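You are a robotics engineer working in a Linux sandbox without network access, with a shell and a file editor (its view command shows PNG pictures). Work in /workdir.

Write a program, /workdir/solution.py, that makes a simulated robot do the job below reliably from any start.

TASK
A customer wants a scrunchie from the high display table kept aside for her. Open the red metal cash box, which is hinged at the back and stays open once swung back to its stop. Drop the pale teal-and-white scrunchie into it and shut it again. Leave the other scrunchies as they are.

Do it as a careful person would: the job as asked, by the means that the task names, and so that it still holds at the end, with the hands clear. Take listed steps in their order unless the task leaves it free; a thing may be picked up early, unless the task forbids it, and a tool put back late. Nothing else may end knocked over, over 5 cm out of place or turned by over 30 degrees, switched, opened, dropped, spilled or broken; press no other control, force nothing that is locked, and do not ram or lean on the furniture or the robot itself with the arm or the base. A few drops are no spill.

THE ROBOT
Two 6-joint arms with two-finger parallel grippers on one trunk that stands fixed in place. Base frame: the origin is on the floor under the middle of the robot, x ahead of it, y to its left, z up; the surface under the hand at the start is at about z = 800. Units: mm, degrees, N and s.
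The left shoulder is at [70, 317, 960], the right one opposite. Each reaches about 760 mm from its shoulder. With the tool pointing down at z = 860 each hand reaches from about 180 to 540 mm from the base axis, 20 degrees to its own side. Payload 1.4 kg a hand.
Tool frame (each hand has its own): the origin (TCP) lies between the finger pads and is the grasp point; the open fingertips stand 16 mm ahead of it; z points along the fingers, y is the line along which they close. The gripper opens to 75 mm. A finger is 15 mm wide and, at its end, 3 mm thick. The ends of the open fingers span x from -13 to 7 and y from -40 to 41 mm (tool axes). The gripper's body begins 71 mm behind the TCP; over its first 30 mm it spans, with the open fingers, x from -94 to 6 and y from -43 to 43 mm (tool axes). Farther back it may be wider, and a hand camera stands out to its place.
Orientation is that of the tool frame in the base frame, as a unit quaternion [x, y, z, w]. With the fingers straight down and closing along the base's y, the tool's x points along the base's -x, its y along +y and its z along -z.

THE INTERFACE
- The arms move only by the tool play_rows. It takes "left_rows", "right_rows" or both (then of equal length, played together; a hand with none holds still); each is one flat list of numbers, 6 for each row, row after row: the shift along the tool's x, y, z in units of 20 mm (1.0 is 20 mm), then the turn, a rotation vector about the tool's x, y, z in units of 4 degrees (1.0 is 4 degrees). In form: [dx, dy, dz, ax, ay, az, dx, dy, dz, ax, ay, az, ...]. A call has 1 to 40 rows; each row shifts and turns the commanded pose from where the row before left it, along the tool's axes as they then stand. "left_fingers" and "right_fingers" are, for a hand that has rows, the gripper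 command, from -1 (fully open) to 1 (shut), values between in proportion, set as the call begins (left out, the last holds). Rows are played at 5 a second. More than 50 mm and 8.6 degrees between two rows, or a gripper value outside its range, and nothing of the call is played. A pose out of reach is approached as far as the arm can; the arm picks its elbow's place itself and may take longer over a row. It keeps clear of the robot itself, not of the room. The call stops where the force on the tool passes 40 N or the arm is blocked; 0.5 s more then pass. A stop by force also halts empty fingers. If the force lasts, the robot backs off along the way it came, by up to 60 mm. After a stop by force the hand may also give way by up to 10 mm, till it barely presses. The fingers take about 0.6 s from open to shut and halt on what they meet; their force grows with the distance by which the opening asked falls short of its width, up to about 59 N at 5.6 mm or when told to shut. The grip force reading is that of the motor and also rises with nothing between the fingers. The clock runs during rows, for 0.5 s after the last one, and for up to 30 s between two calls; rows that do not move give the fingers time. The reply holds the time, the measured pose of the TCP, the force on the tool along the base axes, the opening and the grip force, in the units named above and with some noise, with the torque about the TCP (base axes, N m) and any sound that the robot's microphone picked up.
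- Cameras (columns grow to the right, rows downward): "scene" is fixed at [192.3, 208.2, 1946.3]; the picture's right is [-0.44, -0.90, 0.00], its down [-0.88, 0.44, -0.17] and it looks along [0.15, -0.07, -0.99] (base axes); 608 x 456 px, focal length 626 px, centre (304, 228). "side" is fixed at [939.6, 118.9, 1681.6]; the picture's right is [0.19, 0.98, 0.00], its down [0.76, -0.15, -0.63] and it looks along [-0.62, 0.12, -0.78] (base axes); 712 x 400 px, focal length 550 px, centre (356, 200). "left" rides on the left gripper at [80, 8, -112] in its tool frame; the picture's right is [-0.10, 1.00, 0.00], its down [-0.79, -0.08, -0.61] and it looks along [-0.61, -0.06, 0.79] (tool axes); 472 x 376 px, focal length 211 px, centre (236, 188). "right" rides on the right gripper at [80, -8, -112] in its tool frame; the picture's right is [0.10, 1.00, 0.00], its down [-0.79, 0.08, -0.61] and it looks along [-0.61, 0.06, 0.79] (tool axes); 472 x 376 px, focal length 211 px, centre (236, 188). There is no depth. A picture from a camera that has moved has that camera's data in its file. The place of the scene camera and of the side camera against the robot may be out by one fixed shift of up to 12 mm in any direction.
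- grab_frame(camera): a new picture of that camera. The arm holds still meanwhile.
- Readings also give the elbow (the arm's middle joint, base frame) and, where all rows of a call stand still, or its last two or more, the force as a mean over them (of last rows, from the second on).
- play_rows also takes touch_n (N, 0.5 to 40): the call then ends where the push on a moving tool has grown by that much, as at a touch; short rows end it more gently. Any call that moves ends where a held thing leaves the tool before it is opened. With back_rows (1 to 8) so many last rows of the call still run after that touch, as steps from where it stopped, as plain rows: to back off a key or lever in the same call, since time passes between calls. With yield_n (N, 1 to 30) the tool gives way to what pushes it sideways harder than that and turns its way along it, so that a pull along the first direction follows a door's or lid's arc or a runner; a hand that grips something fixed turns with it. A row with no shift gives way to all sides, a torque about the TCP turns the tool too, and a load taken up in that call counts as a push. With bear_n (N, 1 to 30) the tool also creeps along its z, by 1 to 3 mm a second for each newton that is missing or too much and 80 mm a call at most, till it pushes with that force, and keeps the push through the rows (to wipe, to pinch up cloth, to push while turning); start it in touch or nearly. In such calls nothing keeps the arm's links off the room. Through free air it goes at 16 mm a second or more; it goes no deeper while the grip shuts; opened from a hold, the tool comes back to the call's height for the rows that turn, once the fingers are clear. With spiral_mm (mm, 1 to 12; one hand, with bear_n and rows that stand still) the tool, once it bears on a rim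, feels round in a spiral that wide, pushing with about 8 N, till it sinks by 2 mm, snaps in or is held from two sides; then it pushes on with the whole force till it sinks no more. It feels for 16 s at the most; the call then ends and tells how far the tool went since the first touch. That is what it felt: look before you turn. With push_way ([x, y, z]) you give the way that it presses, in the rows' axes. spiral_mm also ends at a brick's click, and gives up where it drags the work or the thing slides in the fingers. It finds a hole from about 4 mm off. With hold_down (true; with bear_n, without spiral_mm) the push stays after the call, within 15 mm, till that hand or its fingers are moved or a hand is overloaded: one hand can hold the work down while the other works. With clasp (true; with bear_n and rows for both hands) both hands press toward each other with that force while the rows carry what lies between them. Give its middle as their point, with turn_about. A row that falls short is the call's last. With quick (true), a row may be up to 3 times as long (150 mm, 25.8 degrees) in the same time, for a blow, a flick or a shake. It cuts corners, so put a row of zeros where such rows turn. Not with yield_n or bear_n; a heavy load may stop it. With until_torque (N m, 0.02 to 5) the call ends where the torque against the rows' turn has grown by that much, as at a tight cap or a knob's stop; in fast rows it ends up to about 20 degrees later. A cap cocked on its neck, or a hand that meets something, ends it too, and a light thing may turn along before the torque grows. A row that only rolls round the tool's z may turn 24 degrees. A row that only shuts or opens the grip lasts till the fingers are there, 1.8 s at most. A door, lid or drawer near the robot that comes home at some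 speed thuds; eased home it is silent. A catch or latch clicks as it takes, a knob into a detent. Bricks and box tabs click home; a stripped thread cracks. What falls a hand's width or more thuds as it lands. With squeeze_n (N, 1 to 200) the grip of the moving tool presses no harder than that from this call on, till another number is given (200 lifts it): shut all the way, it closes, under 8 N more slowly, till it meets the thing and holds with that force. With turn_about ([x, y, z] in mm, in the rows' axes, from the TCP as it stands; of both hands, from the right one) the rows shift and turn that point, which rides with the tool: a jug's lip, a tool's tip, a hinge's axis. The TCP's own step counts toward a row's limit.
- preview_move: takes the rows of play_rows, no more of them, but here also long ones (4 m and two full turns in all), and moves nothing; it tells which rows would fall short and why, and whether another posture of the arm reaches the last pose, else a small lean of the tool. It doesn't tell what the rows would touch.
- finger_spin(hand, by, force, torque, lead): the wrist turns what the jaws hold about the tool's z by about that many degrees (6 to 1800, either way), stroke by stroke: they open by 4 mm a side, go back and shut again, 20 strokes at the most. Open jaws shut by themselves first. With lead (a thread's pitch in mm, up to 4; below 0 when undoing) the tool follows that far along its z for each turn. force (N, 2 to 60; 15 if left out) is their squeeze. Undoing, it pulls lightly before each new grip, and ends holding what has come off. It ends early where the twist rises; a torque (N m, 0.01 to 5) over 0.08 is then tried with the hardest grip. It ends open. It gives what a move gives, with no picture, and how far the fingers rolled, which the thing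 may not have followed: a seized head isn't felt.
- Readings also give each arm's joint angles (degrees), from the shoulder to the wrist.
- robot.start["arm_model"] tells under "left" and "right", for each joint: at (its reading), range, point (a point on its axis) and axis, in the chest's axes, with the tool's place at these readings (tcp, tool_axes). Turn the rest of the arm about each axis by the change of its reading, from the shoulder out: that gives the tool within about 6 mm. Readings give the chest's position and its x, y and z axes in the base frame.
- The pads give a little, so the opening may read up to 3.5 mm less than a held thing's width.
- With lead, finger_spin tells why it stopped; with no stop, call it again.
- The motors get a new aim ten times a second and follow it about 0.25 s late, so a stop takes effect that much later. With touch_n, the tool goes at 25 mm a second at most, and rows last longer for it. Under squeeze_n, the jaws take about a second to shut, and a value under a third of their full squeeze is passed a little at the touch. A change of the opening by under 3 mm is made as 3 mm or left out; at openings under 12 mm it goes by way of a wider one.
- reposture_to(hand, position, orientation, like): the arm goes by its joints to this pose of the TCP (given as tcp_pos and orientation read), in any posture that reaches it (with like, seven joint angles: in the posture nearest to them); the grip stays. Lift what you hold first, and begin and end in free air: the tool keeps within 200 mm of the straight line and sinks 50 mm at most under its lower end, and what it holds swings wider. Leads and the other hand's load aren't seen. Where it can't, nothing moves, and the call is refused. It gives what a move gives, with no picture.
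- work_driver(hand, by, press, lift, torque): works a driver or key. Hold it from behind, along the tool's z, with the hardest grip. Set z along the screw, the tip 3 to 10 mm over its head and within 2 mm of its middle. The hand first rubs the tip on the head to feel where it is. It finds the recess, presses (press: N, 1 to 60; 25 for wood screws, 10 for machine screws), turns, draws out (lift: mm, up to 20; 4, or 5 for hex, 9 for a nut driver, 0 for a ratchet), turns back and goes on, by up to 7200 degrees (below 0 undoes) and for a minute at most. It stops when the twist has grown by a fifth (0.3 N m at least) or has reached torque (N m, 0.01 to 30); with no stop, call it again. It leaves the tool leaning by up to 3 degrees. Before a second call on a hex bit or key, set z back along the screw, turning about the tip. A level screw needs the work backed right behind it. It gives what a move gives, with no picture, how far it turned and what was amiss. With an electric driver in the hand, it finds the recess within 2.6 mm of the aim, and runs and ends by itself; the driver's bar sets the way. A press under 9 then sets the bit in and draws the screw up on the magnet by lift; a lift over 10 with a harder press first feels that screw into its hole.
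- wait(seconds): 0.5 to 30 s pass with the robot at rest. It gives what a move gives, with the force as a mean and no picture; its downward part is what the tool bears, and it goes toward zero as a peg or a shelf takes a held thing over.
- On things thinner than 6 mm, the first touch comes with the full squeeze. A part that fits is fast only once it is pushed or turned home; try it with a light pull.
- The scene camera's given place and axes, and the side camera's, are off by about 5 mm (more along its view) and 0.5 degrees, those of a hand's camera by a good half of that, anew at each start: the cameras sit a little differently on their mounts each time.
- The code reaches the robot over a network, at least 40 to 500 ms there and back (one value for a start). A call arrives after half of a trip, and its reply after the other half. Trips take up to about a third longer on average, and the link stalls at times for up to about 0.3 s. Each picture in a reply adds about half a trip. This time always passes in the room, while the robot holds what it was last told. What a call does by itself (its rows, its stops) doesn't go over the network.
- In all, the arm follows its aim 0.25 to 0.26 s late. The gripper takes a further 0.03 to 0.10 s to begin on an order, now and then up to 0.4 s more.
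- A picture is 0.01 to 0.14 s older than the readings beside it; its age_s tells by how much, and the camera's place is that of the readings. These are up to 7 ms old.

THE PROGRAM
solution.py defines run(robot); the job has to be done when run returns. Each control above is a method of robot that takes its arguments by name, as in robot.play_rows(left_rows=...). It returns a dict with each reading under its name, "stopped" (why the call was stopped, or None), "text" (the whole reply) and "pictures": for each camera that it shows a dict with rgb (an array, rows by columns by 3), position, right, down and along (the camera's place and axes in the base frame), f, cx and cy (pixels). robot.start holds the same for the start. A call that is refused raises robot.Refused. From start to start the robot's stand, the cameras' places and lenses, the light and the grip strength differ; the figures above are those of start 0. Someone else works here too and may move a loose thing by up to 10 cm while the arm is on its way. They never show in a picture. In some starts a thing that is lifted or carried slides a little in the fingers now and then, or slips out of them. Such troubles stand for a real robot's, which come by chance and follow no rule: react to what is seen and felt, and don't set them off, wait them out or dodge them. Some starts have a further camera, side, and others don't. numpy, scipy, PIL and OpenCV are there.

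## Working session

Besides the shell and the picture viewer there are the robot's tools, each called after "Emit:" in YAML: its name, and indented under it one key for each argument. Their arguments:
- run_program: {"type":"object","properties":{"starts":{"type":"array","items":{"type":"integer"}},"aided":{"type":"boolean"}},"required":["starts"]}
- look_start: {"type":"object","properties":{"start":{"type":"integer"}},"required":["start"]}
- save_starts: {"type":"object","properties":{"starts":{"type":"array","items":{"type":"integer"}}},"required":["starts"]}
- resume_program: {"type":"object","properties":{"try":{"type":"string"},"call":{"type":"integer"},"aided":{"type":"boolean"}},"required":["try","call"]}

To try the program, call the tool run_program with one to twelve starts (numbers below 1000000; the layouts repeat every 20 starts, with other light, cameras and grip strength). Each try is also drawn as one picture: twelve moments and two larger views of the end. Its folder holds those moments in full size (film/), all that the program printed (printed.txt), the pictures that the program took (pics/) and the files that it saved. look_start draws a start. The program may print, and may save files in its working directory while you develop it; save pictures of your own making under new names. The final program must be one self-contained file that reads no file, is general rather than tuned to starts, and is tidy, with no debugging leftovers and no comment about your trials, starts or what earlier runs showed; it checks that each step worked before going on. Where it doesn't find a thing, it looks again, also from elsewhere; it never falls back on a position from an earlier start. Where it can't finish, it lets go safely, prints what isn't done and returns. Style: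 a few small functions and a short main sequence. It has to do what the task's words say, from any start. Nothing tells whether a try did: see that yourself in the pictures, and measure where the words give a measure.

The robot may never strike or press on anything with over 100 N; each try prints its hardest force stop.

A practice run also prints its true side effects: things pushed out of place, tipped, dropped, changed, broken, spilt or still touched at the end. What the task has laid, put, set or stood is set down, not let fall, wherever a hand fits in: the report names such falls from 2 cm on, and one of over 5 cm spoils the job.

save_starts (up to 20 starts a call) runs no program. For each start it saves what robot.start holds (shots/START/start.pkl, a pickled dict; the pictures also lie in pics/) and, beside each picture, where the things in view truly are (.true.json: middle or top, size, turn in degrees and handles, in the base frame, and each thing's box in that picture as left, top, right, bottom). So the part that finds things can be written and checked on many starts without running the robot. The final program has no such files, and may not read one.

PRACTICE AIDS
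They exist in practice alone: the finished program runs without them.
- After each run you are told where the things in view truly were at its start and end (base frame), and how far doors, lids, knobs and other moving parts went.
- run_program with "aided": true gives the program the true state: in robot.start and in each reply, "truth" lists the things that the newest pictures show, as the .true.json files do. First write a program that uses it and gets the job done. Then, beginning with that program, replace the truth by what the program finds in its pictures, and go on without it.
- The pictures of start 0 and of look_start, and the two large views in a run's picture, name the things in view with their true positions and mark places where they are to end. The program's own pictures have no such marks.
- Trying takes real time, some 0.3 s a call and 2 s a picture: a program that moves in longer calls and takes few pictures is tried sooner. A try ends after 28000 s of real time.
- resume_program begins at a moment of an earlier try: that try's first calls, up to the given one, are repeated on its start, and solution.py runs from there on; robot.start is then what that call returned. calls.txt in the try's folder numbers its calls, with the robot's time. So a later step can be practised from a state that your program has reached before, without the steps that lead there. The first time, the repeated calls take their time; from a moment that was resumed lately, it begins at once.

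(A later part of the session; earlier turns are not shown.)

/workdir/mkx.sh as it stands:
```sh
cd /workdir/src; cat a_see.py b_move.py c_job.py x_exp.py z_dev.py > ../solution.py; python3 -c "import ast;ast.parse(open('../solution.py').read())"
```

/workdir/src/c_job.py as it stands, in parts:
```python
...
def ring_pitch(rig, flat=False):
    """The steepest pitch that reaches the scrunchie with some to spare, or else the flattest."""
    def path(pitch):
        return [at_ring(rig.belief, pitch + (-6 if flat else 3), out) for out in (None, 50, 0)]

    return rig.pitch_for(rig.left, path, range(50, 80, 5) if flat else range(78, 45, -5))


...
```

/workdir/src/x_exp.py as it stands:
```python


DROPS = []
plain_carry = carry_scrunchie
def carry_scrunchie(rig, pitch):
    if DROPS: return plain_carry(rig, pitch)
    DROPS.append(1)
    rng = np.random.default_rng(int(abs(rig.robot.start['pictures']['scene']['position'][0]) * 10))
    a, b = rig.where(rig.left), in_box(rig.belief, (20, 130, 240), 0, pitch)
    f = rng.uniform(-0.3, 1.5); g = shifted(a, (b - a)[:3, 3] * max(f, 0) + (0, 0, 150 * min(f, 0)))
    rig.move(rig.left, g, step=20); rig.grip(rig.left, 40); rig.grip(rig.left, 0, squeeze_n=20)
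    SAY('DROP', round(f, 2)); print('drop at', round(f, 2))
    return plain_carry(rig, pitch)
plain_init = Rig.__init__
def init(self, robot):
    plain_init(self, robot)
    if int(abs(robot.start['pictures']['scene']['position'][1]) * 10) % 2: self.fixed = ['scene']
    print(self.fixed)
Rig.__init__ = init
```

Emit:
run_program:
  starts: [14,0,8,30,41]
  aided: true

```text
start 14: the program ran to its end; ended at 344 s after 196 calls; force stops 2, the hardest at 40 N; side effects: float box lid was changed; scrunchie was dropped, not set down; picture: runs/062_start14/film.png
truly, at the start (base frame, mm): scrunchie middle [497.0, 473.0, 971.0], turned -10.0 degrees; cash box middle [457.0, 243.0, 826.0], turned -79.0 degrees; shoe riser middle [515.0, -407.0, 828.0], turned 100.0 degrees; sneaker middle [516.0, -412.0, 904.0], turned 94.0 degrees; zip pouch middle [503.0, -165.0, 857.0], turned 100.0 degrees; sneaker middle [656.0, -400.0, 848.0], turned 92.0 degrees; scrunchie middle [458.0, 502.0, 943.0], turned -110.0 degrees; scrunchie middle [489.0, 601.0, 943.0], turned -160.0 degrees; sweater on a hanger middle [156.0, 942.0, 941.0], turned 86.0 degrees; sweater on a hanger middle [111.0, 945.0, 941.0], turned 86.0 degrees; quilted handbag middle [484.0, 25.0, 880.0], turned 100.0 degrees; visor middle [689.0, -121.0, 836.0], turned 96.0 degrees; sweater on a hanger middle [65.0, 949.0, 941.0], turned 86.0 degrees; woven shoulder bag middle [436.0, 11.0, 1072.0], turned 100.0 degrees; pedestal tray middle [521.0, 534.0, 873.0], turned 100.0 degrees; scrunchie middle [526.0, 563.0, 971.0], turned -60.0 degrees
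truly, at the end (base frame, mm): scrunchie middle [472.0, 462.0, 815.0], turned 38.0 degrees; cash box middle [473.0, 242.0, 827.0], turned -84.0 degrees; shoe riser middle [515.0, -407.0, 828.0], turned 100.0 degrees; sneaker middle [516.0, -412.0, 904.0], turned 94.0 degrees; zip pouch middle [503.0, -165.0, 857.0], turned 100.0 degrees; sneaker middle [656.0, -400.0, 848.0], turned 92.0 degrees; scrunchie middle [468.0, 511.0, 943.0], turned -109.0 degrees; quilted handbag middle [485.0, 23.0, 880.0], turned 99.0 degrees; visor middle [689.0, -121.0, 836.0], turned 96.0 degrees; scrunchie middle [498.0, 609.0, 943.0], turned -159.0 degrees; woven shoulder bag middle [436.0, 11.0, 1072.0], turned 100.0 degrees; scrunchie middle [536.0, 572.0, 971.0], turned -59.0 degrees; pedestal tray middle [532.0, 543.0, 873.0], turned 101.0 degrees; scrunchie middle [570.0, 479.0, 943.0], turned 101.0 degrees; buckle sandal middle [766.0, -423.0, 834.0], turned 112.0 degrees; scrunchie middle [595.0, 576.0, 943.0], turned 151.0 degrees
truly, parts that move: cash box lid turns from 0 (shut) to 105 (open) degrees: -0 at the start, -0 to 105 on the way, 105 at the end
['scene']
drop at 1.34
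Not done: put the teal scrunchie into it, shut the cash box

start 0: the program ran to its end; ended at 255 s after 156 calls; force stops 0; side effects: none; picture: runs/062_start0/film.png
truly, at the start (base frame, mm): scrunchie middle [426.0, 403.0, 971.0], turned -10.0 degrees; cash box middle [386.0, 172.0, 826.0], turned -79.0 degrees; zip pouch middle [432.0, -236.0, 857.0], turned 100.0 degrees; shoe riser middle [444.0, -478.0, 828.0], turned 100.0 degrees; sneaker middle [445.0, -483.0, 904.0], turned 94.0 degrees; scrunchie middle [387.0, 432.0, 943.0], turned -110.0 degrees; scrunchie middle [418.0, 531.0, 943.0], turned -160.0 degrees; quilted handbag middle [414.0, -46.0, 880.0], turned 100.0 degrees; woven shoulder bag middle [365.0, -59.0, 1072.0], turned 100.0 degrees; pedestal tray middle [451.0, 463.0, 873.0], turned 100.0 degrees; scrunchie middle [456.0, 492.0, 971.0], turned -60.0 degrees; visor middle [618.0, -192.0, 836.0], turned 96.0 degrees; sneaker middle [585.0, -471.0, 848.0], turned 92.0 degrees; sweater on a hanger middle [85.0, 871.0, 941.0], turned 86.0 degrees; sweater on a hanger middle [40.0, 875.0, 941.0], turned 86.0 degrees; scrunchie middle [488.0, 398.0, 943.0], turned 100.0 degrees
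truly, at the end (base frame, mm): scrunchie middle [391.0, 223.0, 819.0], turned -146.0 degrees; cash box middle [397.0, 176.0, 826.0], turned -78.0 degrees; scrunchie middle [387.0, 431.0, 943.0], turned -110.0 degrees; scrunchie middle [418.0, 531.0, 943.0], turned -160.0 degrees; scrunchie middle [455.0, 493.0, 971.0], turned -60.0 degrees; woven shoulder bag middle [365.0, -59.0, 1072.0], turned 100.0 degrees; zip pouch middle [432.0, -236.0, 857.0], turned 100.0 degrees; pedestal tray middle [451.0, 463.0, 873.0], turned 100.0 degrees; scrunchie middle [488.0, 399.0, 943.0], turned 100.0 degrees; scrunchie middle [514.0, 495.0, 943.0], turned 150.0 degrees; sneaker middle [445.0, -483.0, 904.0], turned 94.0 degrees; quilted handbag middle [414.0, -46.0, 880.0], turned 100.0 degrees; shoe riser middle [444.0, -478.0, 828.0], turned 100.0 degrees; cash box lid middle [394.0, 175.0, 876.0], turned to -0.0 degrees (shut 0.0, open 105.0); trucker cap middle [414.0, -24.0, 1292.0], turned 110.0 degrees; sweater on a hanger middle [85.0, 871.0, 941.0], turned 86.0 degrees
truly, parts that move: cash box lid turns from 0 (shut) to 105 (open) degrees: -0 at the start, -0 to 105 on the way, -0 at the end
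['scene', 'side']
drop at 1.14
Done.

start 8: the program ran to its end; ended at 280 s after 169 calls; force stops 0; side effects: none; picture: runs/062_start8/film.png
truly, at the start (base frame, mm): scrunchie middle [461.0, 438.0, 971.0], turned -10.0 degrees; cash box middle [422.0, 208.0, 826.0], turned -79.0 degrees; zip pouch middle [467.0, -201.0, 857.0], turned 100.0 degrees; shoe riser middle [479.0, -443.0, 828.0], turned 100.0 degrees; sneaker middle [480.0, -448.0, 904.0], turned 94.0 degrees; scrunchie middle [423.0, 467.0, 943.0], turned -110.0 degrees; scrunchie middle [454.0, 566.0, 943.0], turned -160.0 degrees; quilted handbag middle [449.0, -10.0, 880.0], turned 100.0 degrees; woven shoulder bag middle [401.0, -24.0, 1072.0], turned 100.0 degrees; pedestal tray middle [486.0, 498.0, 873.0], turned 100.0 degrees; scrunchie middle [491.0, 528.0, 971.0], turned -60.0 degrees; sneaker middle [620.0, -436.0, 848.0], turned 92.0 degrees; visor middle [654.0, -157.0, 836.0], turned 96.0 degrees; sweater on a hanger middle [121.0, 907.0, 941.0], turned 86.0 degrees; scrunchie middle [523.0, 434.0, 943.0], turned 100.0 degrees; scrunchie middle [550.0, 530.0, 943.0], turned 150.0 degrees
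truly, at the end (base frame, mm): scrunchie middle [441.0, 212.0, 817.0], turned -74.0 degrees; cash box middle [431.0, 209.0, 827.0], turned -77.0 degrees; scrunchie middle [422.0, 468.0, 943.0], turned -110.0 degrees; scrunchie middle [454.0, 566.0, 943.0], turned -160.0 degrees; scrunchie middle [491.0, 528.0, 971.0], turned -60.0 degrees; zip pouch middle [467.0, -201.0, 857.0], turned 100.0 degrees; woven shoulder bag middle [401.0, -24.0, 1072.0], turned 100.0 degrees; pedestal tray middle [486.0, 498.0, 873.0], turned 100.0 degrees; scrunchie middle [523.0, 434.0, 943.0], turned 100.0 degrees; sneaker middle [480.0, -448.0, 904.0], turned 94.0 degrees; shoe riser middle [479.0, -443.0, 828.0], turned 100.0 degrees; scrunchie middle [550.0, 530.0, 943.0], turned 150.0 degrees; quilted handbag middle [449.0, -12.0, 880.0], turned 100.0 degrees; cash box lid middle [428.0, 209.0, 876.0], turned to -0.0 degrees (shut 0.0, open 105.0)
truly, parts that move: cash box lid turns from 0 (shut) to 105 (open) degrees: -0 at the start, -0 to 105 on the way, -0 at the end
['scene']
drop at 0.84
Done.

start 30: the program ran to its end; ended at 177 s after 116 calls; force stops 0; side effects: none; picture: runs/062_start30/film.png
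truly, at the start (base frame, mm): scrunchie middle [497.0, 473.0, 971.0], turned -10.0 degrees; cash box middle [457.0, 243.0, 826.0], turned -79.0 degrees; shoe riser middle [515.0, -407.0, 828.0], turned 100.0 degrees; sneaker middle [516.0, -412.0, 904.0], turned 94.0 degrees; zip pouch middle [503.0, -165.0, 857.0], turned 100.0 degrees; sneaker middle [656.0, -400.0, 848.0], turned 92.0 degrees; scrunchie middle [458.0, 502.0, 943.0], turned -110.0 degrees; scrunchie middle [489.0, 601.0, 943.0], turned -160.0 degrees; sweater on a hanger middle [156.0, 942.0, 941.0], turned 86.0 degrees; sweater on a hanger middle [111.0, 945.0, 941.0], turned 86.0 degrees; quilted handbag middle [484.0, 25.0, 880.0], turned 100.0 degrees; visor middle [689.0, -121.0, 836.0], turned 96.0 degrees; pedestal tray middle [521.0, 534.0, 873.0], turned 100.0 degrees; sweater on a hanger middle [65.0, 949.0, 941.0], turned 86.0 degrees; woven shoulder bag middle [436.0, 11.0, 1072.0], turned 100.0 degrees; scrunchie middle [526.0, 563.0, 971.0], turned -60.0 degrees
truly, at the end (base frame, mm): scrunchie middle [461.0, 222.0, 819.0], turned -143.0 degrees; cash box middle [456.0, 243.0, 827.0], turned -79.0 degrees; shoe riser middle [515.0, -407.0, 828.0], turned 100.0 degrees; sneaker middle [516.0, -412.0, 904.0], turned 94.0 degrees; zip pouch middle [503.0, -165.0, 857.0], turned 100.0 degrees; scrunchie middle [458.0, 502.0, 943.0], turned -110.0 degrees; sneaker middle [656.0, -400.0, 848.0], turned 92.0 degrees; scrunchie middle [489.0, 601.0, 943.0], turned -160.0 degrees; scrunchie middle [526.0, 563.0, 971.0], turned -60.0 degrees; quilted handbag middle [484.0, 25.0, 880.0], turned 100.0 degrees; visor middle [689.0, -121.0, 836.0], turned 96.0 degrees; woven shoulder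 bag middle [436.0, 11.0, 1072.0], turned 100.0 degrees; pedestal tray middle [521.0, 534.0, 873.0], turned 100.0 degrees; scrunchie middle [559.0, 469.0, 943.0], turned 100.0 degrees; cash box lid middle [453.0, 242.0, 876.0], turned to -0.0 degrees (shut 0.0, open 105.0); scrunchie middle [585.0, 565.0, 943.0], turned 150.0 degrees
truly, parts that move: cash box lid turns from 0 (shut) to 105 (open) degrees: -0 at the start, -0 to 105 on the way, -0 at the end
['scene']
drop at 1.17
Done.

start 41: the program ran to its end; ended at 183 s after 117 calls; force stops 0; side effects: none; picture: runs/062_start41/film.png
truly, at the start (base frame, mm): scrunchie middle [497.0, 473.0, 971.0], turned -10.0 degrees; cash box middle [457.0, 243.0, 826.0], turned -79.0 degrees; shoe riser middle [515.0, -407.0, 828.0], turned 100.0 degrees; sneaker middle [516.0, -412.0, 904.0], turned 94.0 degrees; zip pouch middle [503.0, -165.0, 857.0], turned 100.0 degrees; sneaker middle [656.0, -400.0, 848.0], turned 92.0 degrees; scrunchie middle [458.0, 502.0, 943.0], turned -110.0 degrees; sweater on a hanger middle [156.0, 942.0, 941.0], turned 86.0 degrees; scrunchie middle [489.0, 601.0, 943.0], turned -160.0 degrees; sweater on a hanger middle [111.0, 945.0, 941.0], turned 86.0 degrees; sweater on a hanger middle [65.0, 949.0, 941.0], turned 86.0 degrees; quilted handbag middle [484.0, 25.0, 880.0], turned 100.0 degrees; visor middle [689.0, -121.0, 836.0], turned 96.0 degrees; woven shoulder bag middle [436.0, 11.0, 1072.0], turned 100.0 degrees; pedestal tray middle [521.0, 534.0, 873.0], turned 100.0 degrees; sweater on a hanger middle [20.0, 952.0, 941.0], turned 86.0 degrees
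truly, at the end (base frame, mm): scrunchie middle [454.0, 257.0, 817.0], turned 3.0 degrees; cash box middle [455.0, 243.0, 827.0], turned -79.0 degrees; shoe riser middle [515.0, -407.0, 828.0], turned 100.0 degrees; sneaker middle [516.0, -412.0, 904.0], turned 94.0 degrees; zip pouch middle [503.0, -165.0, 857.0], turned 100.0 degrees; scrunchie middle [458.0, 502.0, 943.0], turned -110.0 degrees; sneaker middle [656.0, -400.0, 848.0], turned 92.0 degrees; scrunchie middle [489.0, 601.0, 943.0], turned -160.0 degrees; scrunchie middle [526.0, 563.0, 971.0], turned -60.0 degrees; quilted handbag middle [484.0, 25.0, 880.0], turned 100.0 degrees; visor middle [689.0, -121.0, 836.0], turned 96.0 degrees; woven shoulder bag middle [436.0, 11.0, 1072.0], turned 100.0 degrees; pedestal tray middle [521.0, 534.0, 873.0], turned 100.0 degrees; scrunchie middle [558.0, 469.0, 943.0], turned 100.0 degrees; cash box lid middle [453.0, 243.0, 876.0], turned to -0.0 degrees (shut 0.0, open 105.0); scrunchie middle [585.0, 565.0, 943.0], turned 150.0 degrees
truly, parts that move: cash box lid turns from 0 (shut) to 105 (open) degrees: -0 at the start, -0 to 105 on the way, -0 at the end
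['scene']
drop at 0.59
Done.
```

```bash
cd /workdir && sed -n '/DROP/,$p' runs/062_start14/out.txt | grep -v "fall short\|fit.* box \|^servo" | head -36 | sed -E 's/ +/ /g; s/lean \[0. 0.\]//; s/sh 0.00 \[1.\]//' | cut -c1-120; for s in 0 8 30 41; do grep "^pitch\|^down \[\|^grip" runs/062_start$s/out.txt | tr '\n' '|' | sed -E 's/ +/ /g'; echo; done
```

```text
DROP 1.3
restate left [-1.2 -1.5 3.7] [ 0.3 -0.4 -0.1]
in box 0.000 0.001
TRY put the teal scrunchie into it
 fit13 scr scene 0.32 [ -88 -104]  /180 err [-1.9 -4.8 6.7]
 fit14 scr left 0.58 [-4 4]  /180 err [-4.3 -9. 23.3]
 fit15 scr left 0.65 [0 0]  /180 err [-4.3 -9.1 23.4]
pitch 50
 fit16 scr left 0.67 [-16 -8]  /180 err [ 0.1 -8.3 8.7]
 fit17 scr left 0.71 [-8 -8]  /180 err [ 2. -7.4 2. ]
down [-23.3 -6.2 5.5] [-14.1 -0.3 19.8]
 ! 86 stopped in row 1 (left hand): the force on the tool passed its limit at 40 N (the readings are from 
grip 29.7
laid l [ -9.6 -18.8 17.5] F[-3.8 1. 1.2] w29.7 box [10.7 -2.8 1. ] -3.0 0 lid 105.0
restate left [ 1.9 0.2 -0.4] [ 0.2 -0.3 0.3]
in box 0.000 0.001
TRY put the teal scrunchie into it
 fit20 scr scene 0.22 [ -88 -108]  /180 err [-3.5 -2.2 7.1]
 fit21 scr left 0.56 [136 20]  /180 err [-10.8 -9.2 20. ]
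 fit22 scr left 0.49 [ 0 -4]  /180 err [-21. -8.1 29.6]
 fit23 scr left 0.52 [-4 0]  /180 err [-17.2 -10.6 23.1]
pitch 50
 fit24 scr left 0.55 [ -8 -16]  /180 err [-9. -8.5 7.2]
 fit25 scr left 0.61 [ 0 -8]  /180 err [-6.4 -6.8 3.8]
 fit26 scr left 0.64 [ 0 -8]  /180 err [-5. -4.9 1.8]
 fit27 scr left 0.60 [-4 0]  /180 err [-5.5 -5.3 1.1]
down [-30.4 -2.8 -5.7] [-10.2 -1.4 8.6]
 ! 123 stopped in row 1 (left hand): the held thing left the tool; the commanded pose is now the measured o
grip 0.0
restate left [0.9 0.8 0.1] [-0.1 -0.1 -0.6]
in box 0.000 0.001
TRY put the teal scrunchie into it
 fit29 scr scene 0.24 [ -80 -112]  /180 err [ 3.8 -14.1 7. ]
 fit30 scr left 0.54 [136 24]  /180 err [-10. -11.5 21.3]
 ! 136 left hand OOR: row 10 (row 10: joint 4 at its end (1 is at the shoulder); short by 16.0 mm and 1.0 d
 fit31 scr left 0.51 [4 0]  /180 err [-9.2 -6. 20.3]
pitch 73|down [ -1.6 -28.6 -11.8] [ 4.4 -0.1 1.7]|grip 20.4|pitch 78|down [-1. 30.1 2.6] [-1.8 -3.3 12.9]|grip 19.7|
pitch 68|down [ -1.8 -28.1 -6.5] [1.3 0.5 1.9]|grip 19.8|pitch 60|down [-28.4 -4.2 -10.4] [-5.1 -1.3 9. ]|grip 15.5|
pitch 63|down [ -2.3 -28.2 -5.6] [1.9 0. 0.8]|grip 19.7|pitch 73|down [ 0.2 23.3 -1. ] [-2. -2.4 5. ]|grip 19.0|
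pitch 63|down [ 0. -27.1 -8.4] [0.2 0.5 1.6]|grip 22.1|pitch 68|down [ -2.2 -29.6 -9. ] [1.3 0.5 1.2]|grip 22.8|
```

View /workdir/runs/062_start14/film.png

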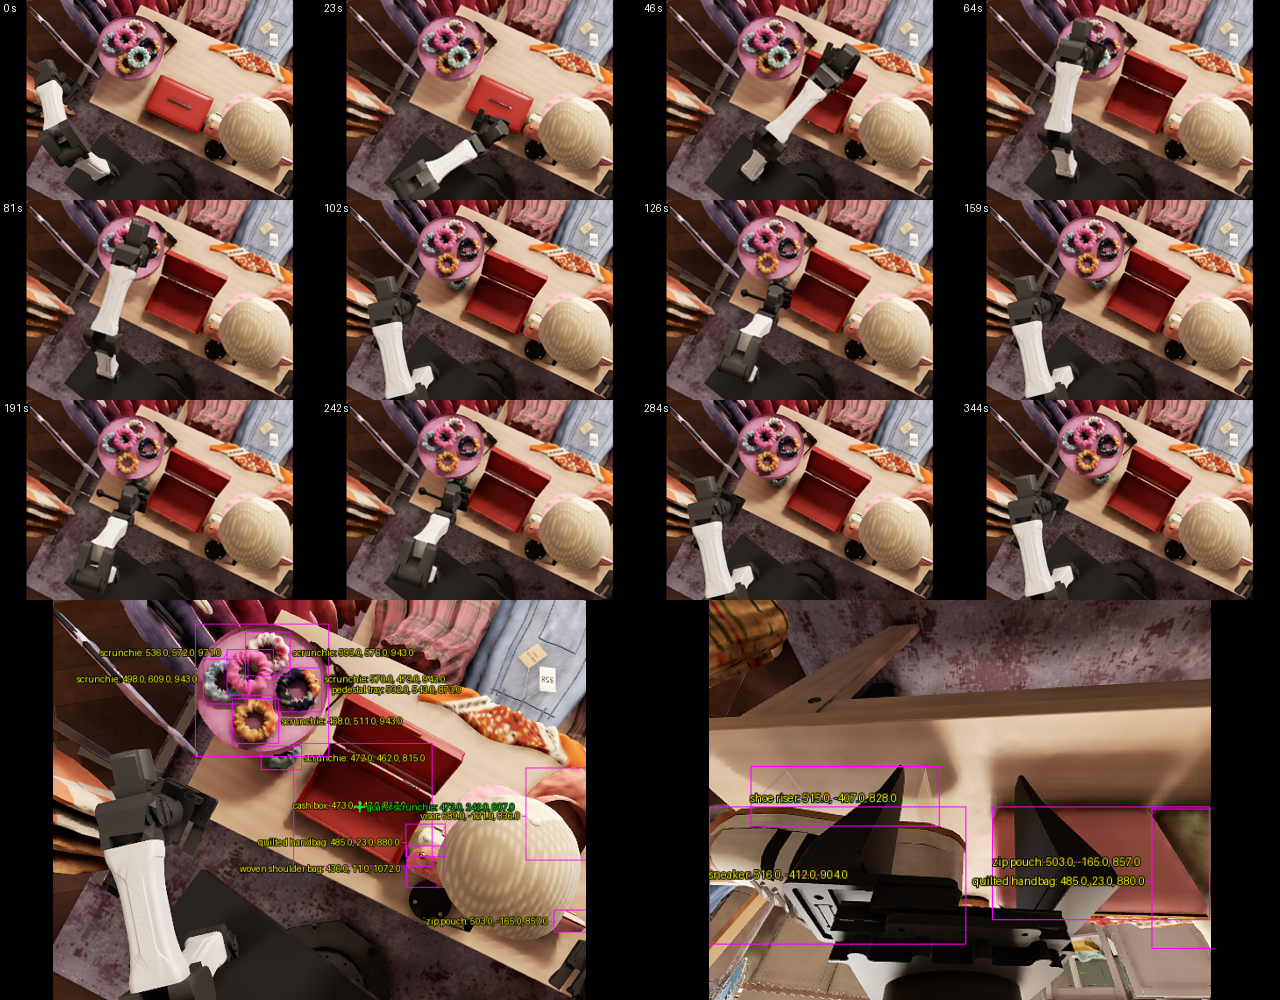

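```bash
cd /workdir && sed -i 's/range(50, 80, 5) if flat/range(60, 80, 5) if flat/' src/c_job.py && sh mkx.sh && grep -n "if flat" src/c_job.py
```

```text
414:        return [at_ring(rig.belief, pitch + (-6 if flat else 3), out) for out in (None, 50, 0)]
416:    return rig.pitch_for(rig.left, path, range(60, 80, 5) if flat else range(78, 45, -5))
```

Emit:
run_program:
  starts: [14,10]
  aided: true

```text
start 14: the program ran to its end; ended at 205 s after 125 calls; force stops 0; side effects: none; picture: runs/063_start14/film.png
truly, at the start (base frame, mm): scrunchie middle [497.0, 473.0, 971.0], turned -10.0 degrees; cash box middle [457.0, 243.0, 826.0], turned -79.0 degrees; shoe riser middle [515.0, -407.0, 828.0], turned 100.0 degrees; sneaker middle [516.0, -412.0, 904.0], turned 94.0 degrees; zip pouch middle [503.0, -165.0, 857.0], turned 100.0 degrees; sneaker middle [656.0, -400.0, 848.0], turned 92.0 degrees; scrunchie middle [458.0, 502.0, 943.0], turned -110.0 degrees; scrunchie middle [489.0, 601.0, 943.0], turned -160.0 degrees; sweater on a hanger middle [156.0, 942.0, 941.0], turned 86.0 degrees; sweater on a hanger middle [111.0, 945.0, 941.0], turned 86.0 degrees; quilted handbag middle [484.0, 25.0, 880.0], turned 100.0 degrees; visor middle [689.0, -121.0, 836.0], turned 96.0 degrees; sweater on a hanger middle [65.0, 949.0, 941.0], turned 86.0 degrees; woven shoulder bag middle [436.0, 11.0, 1072.0], turned 100.0 degrees; pedestal tray middle [521.0, 534.0, 873.0], turned 100.0 degrees; scrunchie middle [526.0, 563.0, 971.0], turned -60.0 degrees
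truly, at the end (base frame, mm): scrunchie middle [473.0, 255.0, 819.0], turned 148.0 degrees; cash box middle [456.0, 244.0, 827.0], turned -80.0 degrees; shoe riser middle [515.0, -407.0, 828.0], turned 100.0 degrees; sneaker middle [516.0, -412.0, 904.0], turned 94.0 degrees; zip pouch middle [503.0, -165.0, 857.0], turned 100.0 degrees; scrunchie middle [457.0, 502.0, 943.0], turned -110.0 degrees; sneaker middle [656.0, -400.0, 848.0], turned 92.0 degrees; scrunchie middle [489.0, 601.0, 943.0], turned -160.0 degrees; scrunchie middle [526.0, 563.0, 971.0], turned -60.0 degrees; quilted handbag middle [484.0, 25.0, 880.0], turned 100.0 degrees; visor middle [689.0, -121.0, 836.0], turned 96.0 degrees; woven shoulder bag middle [436.0, 11.0, 1072.0], turned 100.0 degrees; pedestal tray middle [521.0, 534.0, 873.0], turned 100.0 degrees; scrunchie middle [559.0, 469.0, 943.0], turned 100.0 degrees; cash box lid middle [454.0, 244.0, 876.0], turned to -0.0 degrees (shut 0.0, open 105.0); scrunchie middle [585.0, 565.0, 943.0], turned 150.0 degrees
truly, parts that move: cash box lid turns from 0 (shut) to 105 (open) degrees: -0 at the start, -0 to 105 on the way, -0 at the end
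['scene']
drop at 1.34
Done.

start 10: the program ran to its end; ended at 173 s after 135 calls; force stops 0; side effects: float box lid was changed; scrunchie was dropped, not set down; picture: runs/063_start10/film.png
truly, at the start (base frame, mm): scrunchie middle [497.0, 473.0, 971.0], turned -10.0 degrees; cash box middle [457.0, 243.0, 826.0], turned -79.0 degrees; shoe riser middle [515.0, -407.0, 828.0], turned 100.0 degrees; sneaker middle [516.0, -412.0, 904.0], turned 94.0 degrees; zip pouch middle [503.0, -165.0, 857.0], turned 100.0 degrees; sneaker middle [656.0, -400.0, 848.0], turned 92.0 degrees; scrunchie middle [458.0, 502.0, 943.0], turned -110.0 degrees; scrunchie middle [489.0, 601.0, 943.0], turned -160.0 degrees; sweater on a hanger middle [156.0, 942.0, 941.0], turned 86.0 degrees; sweater on a hanger middle [111.0, 945.0, 941.0], turned 86.0 degrees; quilted handbag middle [484.0, 25.0, 880.0], turned 100.0 degrees; visor middle [689.0, -121.0, 836.0], turned 96.0 degrees; pedestal tray middle [521.0, 534.0, 873.0], turned 100.0 degrees; woven shoulder bag middle [436.0, 11.0, 1072.0], turned 100.0 degrees; sweater on a hanger middle [65.0, 949.0, 941.0], turned 86.0 degrees; scrunchie middle [526.0, 563.0, 971.0], turned -60.0 degrees
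truly, at the end (base frame, mm): scrunchie middle [424.0, 444.0, 815.0], turned 28.0 degrees; cash box middle [456.0, 243.0, 827.0], turned -79.0 degrees; shoe riser middle [515.0, -407.0, 828.0], turned 100.0 degrees; sneaker middle [516.0, -412.0, 904.0], turned 94.0 degrees; zip pouch middle [503.0, -165.0, 857.0], turned 100.0 degrees; scrunchie middle [457.0, 503.0, 943.0], turned -110.0 degrees; sneaker middle [656.0, -400.0, 848.0], turned 92.0 degrees; scrunchie middle [489.0, 601.0, 943.0], turned -160.0 degrees; scrunchie middle [526.0, 563.0, 971.0], turned -60.0 degrees; quilted handbag middle [484.0, 25.0, 880.0], turned 100.0 degrees; visor middle [689.0, -121.0, 836.0], turned 96.0 degrees; pedestal tray middle [521.0, 534.0, 873.0], turned 100.0 degrees; woven shoulder bag middle [436.0, 11.0, 1072.0], turned 100.0 degrees; scrunchie middle [559.0, 469.0, 943.0], turned 100.0 degrees; scrunchie middle [585.0, 565.0, 943.0], turned 150.0 degrees; buckle sandal middle [766.0, -423.0, 834.0], turned 112.0 degrees
truly, parts that move: cash box lid turns from 0 (shut) to 105 (open) degrees: -0 at the start, -0 to 105 on the way, 105 at the end
['scene']
drop at 1.41
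Not done: put the teal scrunchie into it, shut the cash box
```

```bash
cd /workdir; ls; cat mk.sh; wc -l src/*.py; cat src/a_see.py
```

```text
body.py
head.py
lib0.py
mk.sh
mkx.sh
pics
runs
shots
solution.py
src
start0
tools
view
cd /workdir/src; cat a_see.py b_move.py c_job.py z_dev.py > ../solution.py; python3 -c "import ast;ast.parse(open('../solution.py').read())"
   356 src/a_see.py
   337 src/a_see_v10.py
   348 src/a_see_v11.py
   354 src/a_see_v12.py
   359 src/a_see_v13.py
   356 src/a_see_v14.py
   146 src/b_move.py
   127 src/b_move_v13.py
   146 src/b_move_v14.py
   116 src/b_move_v8.py
   579 src/c_job.py
   204 src/c_job_v1.py
   488 src/c_job_v10.py
   517 src/c_job_v11.py
   525 src/c_job_v12.py
   561 src/c_job_v13.py
   572 src/c_job_v14.py
   579 src/c_job_v15.py
   207 src/c_job_v2.py
   397 src/c_job_v3.py
   432 src/c_job_v4.py
   470 src/c_job_v5.py
   465 src/c_job_v6.py
   467 src/c_job_v7.py
   482 src/c_job_v8.py
   485 src/c_job_v9.py
    19 src/x_drop.py
    19 src/x_exp.py
    24 src/x_fric.py
    10 src/x_open.py
    27 src/x_probe.py
    53 src/z_dev.py
 10227 total
"""Open the red cash box, put the teal scrunchie into it and shut it again.

Lengths are in mm, angles in degrees and poses are 4 x 4 matrices. The box's own frame has its
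origin under its middle, x toward the hinge, y to the left and z up.
"""
import copy
import re

import cv2
import numpy as np
from numpy.linalg import inv, norm
from scipy.spatial import ConvexHull
from scipy.spatial.transform import Rotation


# ---------------------------------------------------------------- geometry

def pose(shift=(0, 0, 0), turn=(0, 0, 0)):
    matrix = np.eye(4)
    matrix[:3, :3] = cv2.Rodrigues(np.radians(np.array(turn, float)))[0]
    matrix[:3, 3] = shift
    return matrix


def apply(matrix, points):
    return np.asarray(points, float) @ matrix[:3, :3].T + matrix[:3, 3]


def turn_about(point, turn):
    return pose(point, turn) @ pose(np.negative(point))


def turn_of(matrix):
    return Rotation.from_matrix(matrix[:3, :3]).as_rotvec(degrees=True)


def hand_pose(place, heading, pitch, roll=0, point=(0, 0, 0)):
    """The pose that puts a point of the tool at a place, pointing `pitch` below the horizon."""
    return (pose(place, (0, 0, heading)) @ pose(turn=(0, 90 + pitch, 0))
            @ pose(turn=(0, 0, roll)) @ pose(-np.array(point)))


class Solid:
    """A convex shape, given by its corners."""

    def __init__(self, corners):
        hull = ConvexHull(corners)
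        self.planes = hull.equations
        pairs = [(f, g, np.delete(hull.simplices[f], k)) for f, others in enumerate(hull.neighbors)
                 for k, g in enumerate(others) if f < g]
        self.faces = np.array([(f, g) for f, g, _ in pairs])
        self.ends = hull.points[[ends for _, _, ends in pairs]]

    def hit(self, eye, rays):
        """Which of the rays from the eye meet the shape."""
        slope = rays @ self.planes[:, :3].T + 1e-12
        reach = -(self.planes @ np.append(eye, 1)) / slope
        return np.where(slope < 0, reach, 0).max(-1) < np.where(slope > 0, reach, np.inf).min(-1)

    def outline(self, eye, step):
        """Points on the outline as seen from the eye, each with the way out of the shape."""
        facing = (self.planes @ np.append(eye, 1) > 0)[self.faces]
        points, outs = [], []
        for edge in np.flatnonzero(facing[:, 0] != facing[:, 1]):
            a, b = self.ends[edge]
            count = int(norm(b - a) / step + 0.7)
            out = np.cross(a - eye, b - a)
            out *= np.sign(out @ self.planes[self.faces[edge], :3].sum(0)) / norm(out)
            points += [a + (b - a) * (k + 0.5) / count for k in range(count)]
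            outs += [out] * count
        return np.reshape(points, (-1, 3)), np.reshape(outs, (-1, 3))


def shell(*levels):
    """A shape from level rectangles with cut corners: (height, half depth, half width, cut)."""
    return Solid([(sx * (depth - cx), sy * (width - cy), z) for z, depth, width, cut in levels
                  for sx in (-1, 1) for sy in (-1, 1) for cx, cy in ((cut, 0), (0, cut))])


def fingers(opening):
    """Tip and root of both fingers, in the tool frame."""
    waist = [(-26.5, 0, -14.5), (8, 0, -14.5), (8, 6.3, -14.5)]
    tip = [(-1.7, 0, 15.6), (-9.7, 0, 9.3), (-20.9, 0, -5.8), (8, 0, 15), (8, 0.9, 14.5), (8, 3.7, 0)]
    root = [(-41.2, 0, -37.5), (-51, 0, -53.2), (8, 0, -53.2), (8, 22.5, -53.2)]
    return [Solid((np.array(waist + piece) + (0, opening / 2, 0)) * (1, side, 1))
            for side in (1, -1) for piece in (tip, root)]


BODY = shell((0, 75.7, 115.8, 1.3), (53, 83.2, 125, 5.4))
LID = shell((53, 83.2, 125, 5.4), (76, 81.8, 122.9, 6), (81.4, 73.4, 110.4, 4))
LIP = Solid([(x, y, z) for x in (-89, -82) for y in (-35, 35) for z in (57, 65)])
LOCK = Solid([(x, 11 * np.cos(a), 31.7 + 11 * np.sin(a)) for a in np.arange(20) * np.pi / 10
              for x in (-81, -83)])
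HINGE = np.array([84.5, 0, 54])
HEEL = np.array([75.7, 0, 0])
LID_STOP = 105
LID_FACE = [(x, y, 70) for x in range(-60, 61, 20) for y in range(-100, 101, 20)]
BOX_FLOOR = [(x, y, 20) for x in range(-64, 65, 4) for y in range(-104, 105, 4)]
BOX_RIM = [(x, y, 52) for x in range(-82, 80, 4) for y in range(-118, 119, 4) if x == -82 or abs(y) == 118]
SCRUNCHIE = Solid([(r * np.cos(a), r * np.sin(a), z) for a in np.arange(20) * np.pi / 10
                   for r, z in ((34, -14), (44, -5), (44, 5), (34, 14))])
PALM = Solid([(x, y, z) for x in (-94, 16) for y in (-62, 62) for z in (-100, -53)])
CAMERA = Solid([(x, y, z) for x in (-80, 105) for y in (-34, 34) for z in (-170, -95)])
TABLE = 800
MIDDLE = np.array([380, 200, 900])  # of the space that the hands work in


# ---------------------------------------------------------------- what is known

class Belief:
    """Best values and joint spread of where the things are and how far the robot's data are off."""

    SPREAD = {"box": (300, 300, 4, 40), "lid": (1,), "tilt": (0.05,),
              "scrunchie": (300, 300, 100), "ruffle": (2,), "lean": (1, 1),
              "scene": (8, 8, 10, 0.5, 0.5, 0.5), "side": (8, 8, 10, 0.5, 0.5, 0.5),
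              **{hand + part: spread for hand in ("left", "right") for part, spread in (
                  ("", (3, 3, 3, 0.3, 0.3, 0.3)), (" arm", (4, 4, 4, 1.2, 1.2, 1.2)),
                  (" wrist", (3, 3, 3, 2.5, 2.5, 2.5)))}}

    def __init__(self):
        ends = np.cumsum([len(spread) for spread in self.SPREAD.values()])
        self.index = {name: np.arange(end - len(spread), end)
                      for (name, spread), end in zip(self.SPREAD.items(), ends)}
        self.values = np.zeros(ends[-1])
        self["box"], self["scrunchie"] = (*MIDDLE[:2], 0, 0), MIDDLE
        self.cov = np.diag(np.concatenate(list(self.SPREAD.values())) ** 2.0)

    def __getitem__(self, name):
        return self.values[self.index[name]]

    def __setitem__(self, name, value):
        self.values[self.index[name]] = value

    def copy(self):
        twin = copy.copy(self)
        twin.values, twin.cov = self.values.copy(), self.cov.copy()
        return twin

    def loosen(self, name, spread):
        self.cov[self.index[name], self.index[name]] += np.square(spread)

    def reset(self, name, value, spread):
        self[name] = value
        self.cov[self.index[name], :] = self.cov[:, self.index[name]] = 0
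        self.loosen(name, spread)

    def fitted(self, prior, misfit, names, scale):
        """Robust Gauss-Newton steps from here that weigh `misfit` (pixels) against the prior."""
        result, firmness = self.copy(), inv(prior.cov)
        for _ in range(3):
            error = misfit(result)
            slopes = np.zeros((len(error), len(self.values)))
            for i in np.concatenate([self.index[name] for name in names]):
                result.values[i] += 0.01
                slopes[:, i] = (misfit(result) - error) / 0.01
                result.values[i] -= 0.01
            weights = min(1, 40 / len(error)) / (scale ** 2 + error ** 2)
            result.cov = inv(firmness + slopes.T * weights @ slopes)
            result.values -= result.cov @ (slopes.T @ (weights * error)
                                           + firmness @ (result.values - prior.values))
        return result

    def spot(self):
        x, y, z, heading = self["box"]
        return pose((x, y, TABLE + z), (0, 0, heading))

    def box(self):
        return self.spot() @ turn_about(HEEL, (0, self["tilt"][0], 0))

    def lid(self, angle=None):
        angle = self["lid"][0] if angle is None else angle
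        return self.box() @ turn_about(HINGE, (0, angle, 0))

    def scrunchie(self):
        size = 1 + self["ruffle"][0] / 100
        return pose(self["scrunchie"], (*self["lean"], 0)) @ np.diag([size, size, size, 1])

    def errors(self, hand):
        """The two poses between which a read tool pose is put to give the true one."""
        arm, wrist = self[hand + " arm"], self[hand + " wrist"]
        return pose(MIDDLE + arm[:3], arm[3:]) @ pose(-MIDDLE), pose(wrist[:3], wrist[3:])

    def true(self, hand, read):
        arm, wrist = self.errors(hand)
        return arm @ read @ wrist

    def read(self, hand, true):
        arm, wrist = self.errors(hand)
        return inv(arm) @ true @ inv(wrist)


# ---------------------------------------------------------------- seeing

def redness(rgb):
    r, g, b = np.moveaxis(np.log(rgb + 12), -1, 0)
    return np.clip((r - g - abs(g - b) - 0.1) / 0.5, 0, 1)


def plainness(rgb):
    return 1 - redness(rgb)


def tealness(rgb):
    """Weighted up, as teal makes only a part of the scrunchie's pattern."""
    r, g, b = np.moveaxis(np.log(rgb + 25), -1, 0)
    return 2.5 * np.clip((g - r) / 0.1, 0, 1) * np.clip((g - b + 0.07) / 0.06, 0, 1) * (rgb[..., 1] > 45)


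def paleness(rgb):
    """Teal and white alike, as against pink, yellow and dark; bare wood counts too."""
    r, g, b = np.moveaxis(np.log(rgb + 25), -1, 0)
    return (np.clip((0.14 + g - (r + b) / 2) / 0.08, 0, 1) * np.clip((0.42 - g + b) / 0.15, 0, 1)
            * np.clip((rgb[..., 1] - 30) / 40, 0, 1))


def darkness(rgb):
    return np.clip(5 - np.log(rgb.max(-1) + 25), 0, 1)


def camera_pose(picture):
    matrix = pose(picture["position"])
    axes = np.transpose([picture[axis] for axis in ("right", "down", "along")])
    matrix[:3, :3] = Rotation.from_matrix(axes).as_matrix()
    return matrix


class View:
    """A picture, and how things would show in it for a given belief."""

    def __init__(self, name, picture, arm=None, other=None):
        self.name, self.rgb = name, picture["rgb"].astype(np.float32)
        self.focal, self.centre = picture["f"], np.array([picture["cx"], picture["cy"]]) - 0.5
        self.read, self.arm = camera_pose(picture), arm
        self.unknowns, self.gripper = [name], []
        if arm:
            self.unknowns += [name + " arm", name + " wrist"]
            self.gripper = [(solid, self.tool) for solid in fingers(arm.width) + [PALM]]
        if other:
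            self.gripper += [(solid, lambda belief: belief.true(other.side, other.read))
                             for solid in fingers(other.width) + [PALM, CAMERA]]

    def tool(self, belief):
        return belief.true(self.name, self.read @ inv(self.arm.mount))

    def camera(self, belief):
        given = self.tool(belief) @ self.arm.mount if self.arm else self.read
        return given @ pose(belief[self.name][:3], belief[self.name][3:])

    def pixels(self, belief, frame, points):
        seen = apply(inv(self.camera(belief)) @ frame(belief), points)
        return self.centre + self.focal * seen[:, :2] / np.maximum(seen[:, 2:], 1)

    def scale(self, belief, place):
        """Pixels per mm at a place."""
        return self.focal / norm(place - self.camera(belief)[:3, 3])

    def within(self, pixels):
        return np.all((pixels > 5) & (pixels < np.array(self.rgb.shape[1::-1]) - 6), axis=1)

    def shade(self, belief, frame, points, colour, hiders=()):
        """How much of a colour shows at those of the points that are in view, from 0 to 1."""
        at = self.pixels(belief, frame, points).astype(np.float32)
        seen = self.within(at) & ~self.covered(belief, [*self.gripper, *hiders], at)
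        shades = colour(cv2.remap(self.rgb, at[None], None, cv2.INTER_LINEAR))[0]
        return (shades[seen].sum() + 0.1) / (seen.sum() + 0.2)

    def covered(self, belief, parts, pixels):
        rays = np.insert((pixels - self.centre) / self.focal, 2, 1, axis=-1)
        hit = np.zeros(pixels.shape[:-1], bool)
        for solid, frame in parts:
            eye = inv(frame(belief)) @ self.camera(belief)
            hit |= solid.hit(eye[:3, 3], rays @ eye[:3, :3].T)
        return hit

    def outline(self, belief, parts, blockers):
        """For each part, the points of the common outline that are in plain view, with normals."""
        found = []
        for part in parts:
            solid, frame = part
            eye = (inv(frame(belief)) @ self.camera(belief))[:3, 3]
            points, outs = solid.outline(eye, max(2, 3 * norm(eye) / self.focal))
            at = self.pixels(belief, frame, points)
            normals = self.pixels(belief, frame, points + outs * 0.1) - at
            normals /= norm(normals, axis=1)[:, None] + 1e-9
            keep = self.within(at)
            others = [other for other in parts if other is not part] + blockers
            for margin, hiders in ((3, others), (0.3, others), (-3, blockers)):
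                keep &= ~self.covered(belief, hiders, at + margin * normals)
            found.append((frame, points[keep], normals[keep]))
        return found

    def edges(self, colour, at, normals, reach):
        """Where the colour ends along each normal, in pixels from `at`; NaN where it does not."""
        steps = np.arange(-reach - 3, reach + 3.1, 0.5)
        grid = (at[:, None] + steps[:, None] * normals[:, None]).astype(np.float32)
        line = cv2.remap(self.rgb, grid, None, cv2.INTER_LINEAR, borderMode=cv2.BORDER_REPLICATE)
        shade = colour(line)
        drop = (shade[:, :-12] + shade[:, 2:-10] - shade[:, 10:-2] - shade[:, 12:]) / 2
        best = drop.argmax(1)
        window = line[np.arange(len(at))[:, None], best[:, None] + np.arange(13)]
        inside, outside = window[:, :3].mean(1)[:, None], window[:, 10:].mean(1)[:, None]
        share = (((window[:, 2:11] - outside) * (inside - outside)).sum(2)
                 / (((inside - outside) ** 2).sum(2) + 1e-6))
        offset = steps[best + 2] - 0.25 + np.clip(share, 0, 1).sum(1) / 2
        return np.where(drop.max(1) > 0.3, offset, np.nan)

    def search(self, belief, parts, colour, reach):
        """Slides the parts' shadow over the picture; gives the best score (0 to 1) and shift."""
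        cell = 4
        shade = cv2.resize(colour(self.rgb), None, fx=1 / cell, fy=1 / cell,
                           interpolation=cv2.INTER_AREA) * 2 - 1
        grid = np.moveaxis(np.indices(shade.shape)[::-1], 0, -1) * cell + (cell - 1) / 2
        shade[self.covered(belief, self.gripper, grid)] = 0
        shadow = self.covered(belief, parts, grid).astype(np.float32)
        border = cv2.dilate(shadow, np.ones((5, 5))) - shadow
        if not shadow.any() or not border.any():
            return 0, np.zeros(2)
        pad = int(reach / cell)
        scores = cv2.matchTemplate(np.pad(shade, pad),
                                   shadow / shadow.sum() - border / border.sum(), cv2.TM_CCORR)
        _, score, _, where = cv2.minMaxLoc(scores)
        return score / 2, (np.array(where) - pad) * cell

    def fit(self, prior, parts, colour, names, shift=(0, 0), reaches=(12, 7, 4, 3), grain=0.6, hiders=()):
        """Lays the parts' outline on the colour's edges; gives the belief and the share that fits."""
        blockers = [part for part in (*self.gripper, *hiders) if part not in parts]
        belief, share = prior, 0
        for reach in reaches:
            outline = self.outline(belief, parts, blockers)
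            normals = np.concatenate([n for _, _, n in outline])

            def place(guess):
                return np.concatenate([self.pixels(guess, frame, p) for frame, p, _ in outline])

            if len(normals) < 12:
                return prior, 0
            at = place(belief) + shift
            offsets = self.edges(colour, at, normals, reach)
            good = np.isfinite(offsets)
            if good.sum() < 10:
                return prior, 0

            def misfit(guess):
                return (((place(guess) - at) * normals).sum(1) - offsets)[good]

            if np.any(shift):
                belief = belief.fitted(prior, lambda guess: (place(guess) - at).ravel(),
                                       names + self.unknowns, 5)
            belief = belief.fitted(prior, misfit, names + self.unknowns, max(grain, reach / 5))
            share, shift = np.sum(abs(misfit(belief)) < 2.5 * grain) / len(good), (0, 0)
        return belief, share


BOX_PARTS = [(BODY, Belief.box), (LID, Belief.lid), (LIP, Belief.lid)]
LOCK_PARTS = [(LOCK, Belief.box)]
SCRUNCHIE_PARTS = [(SCRUNCHIE, Belief.scrunchie)]
```

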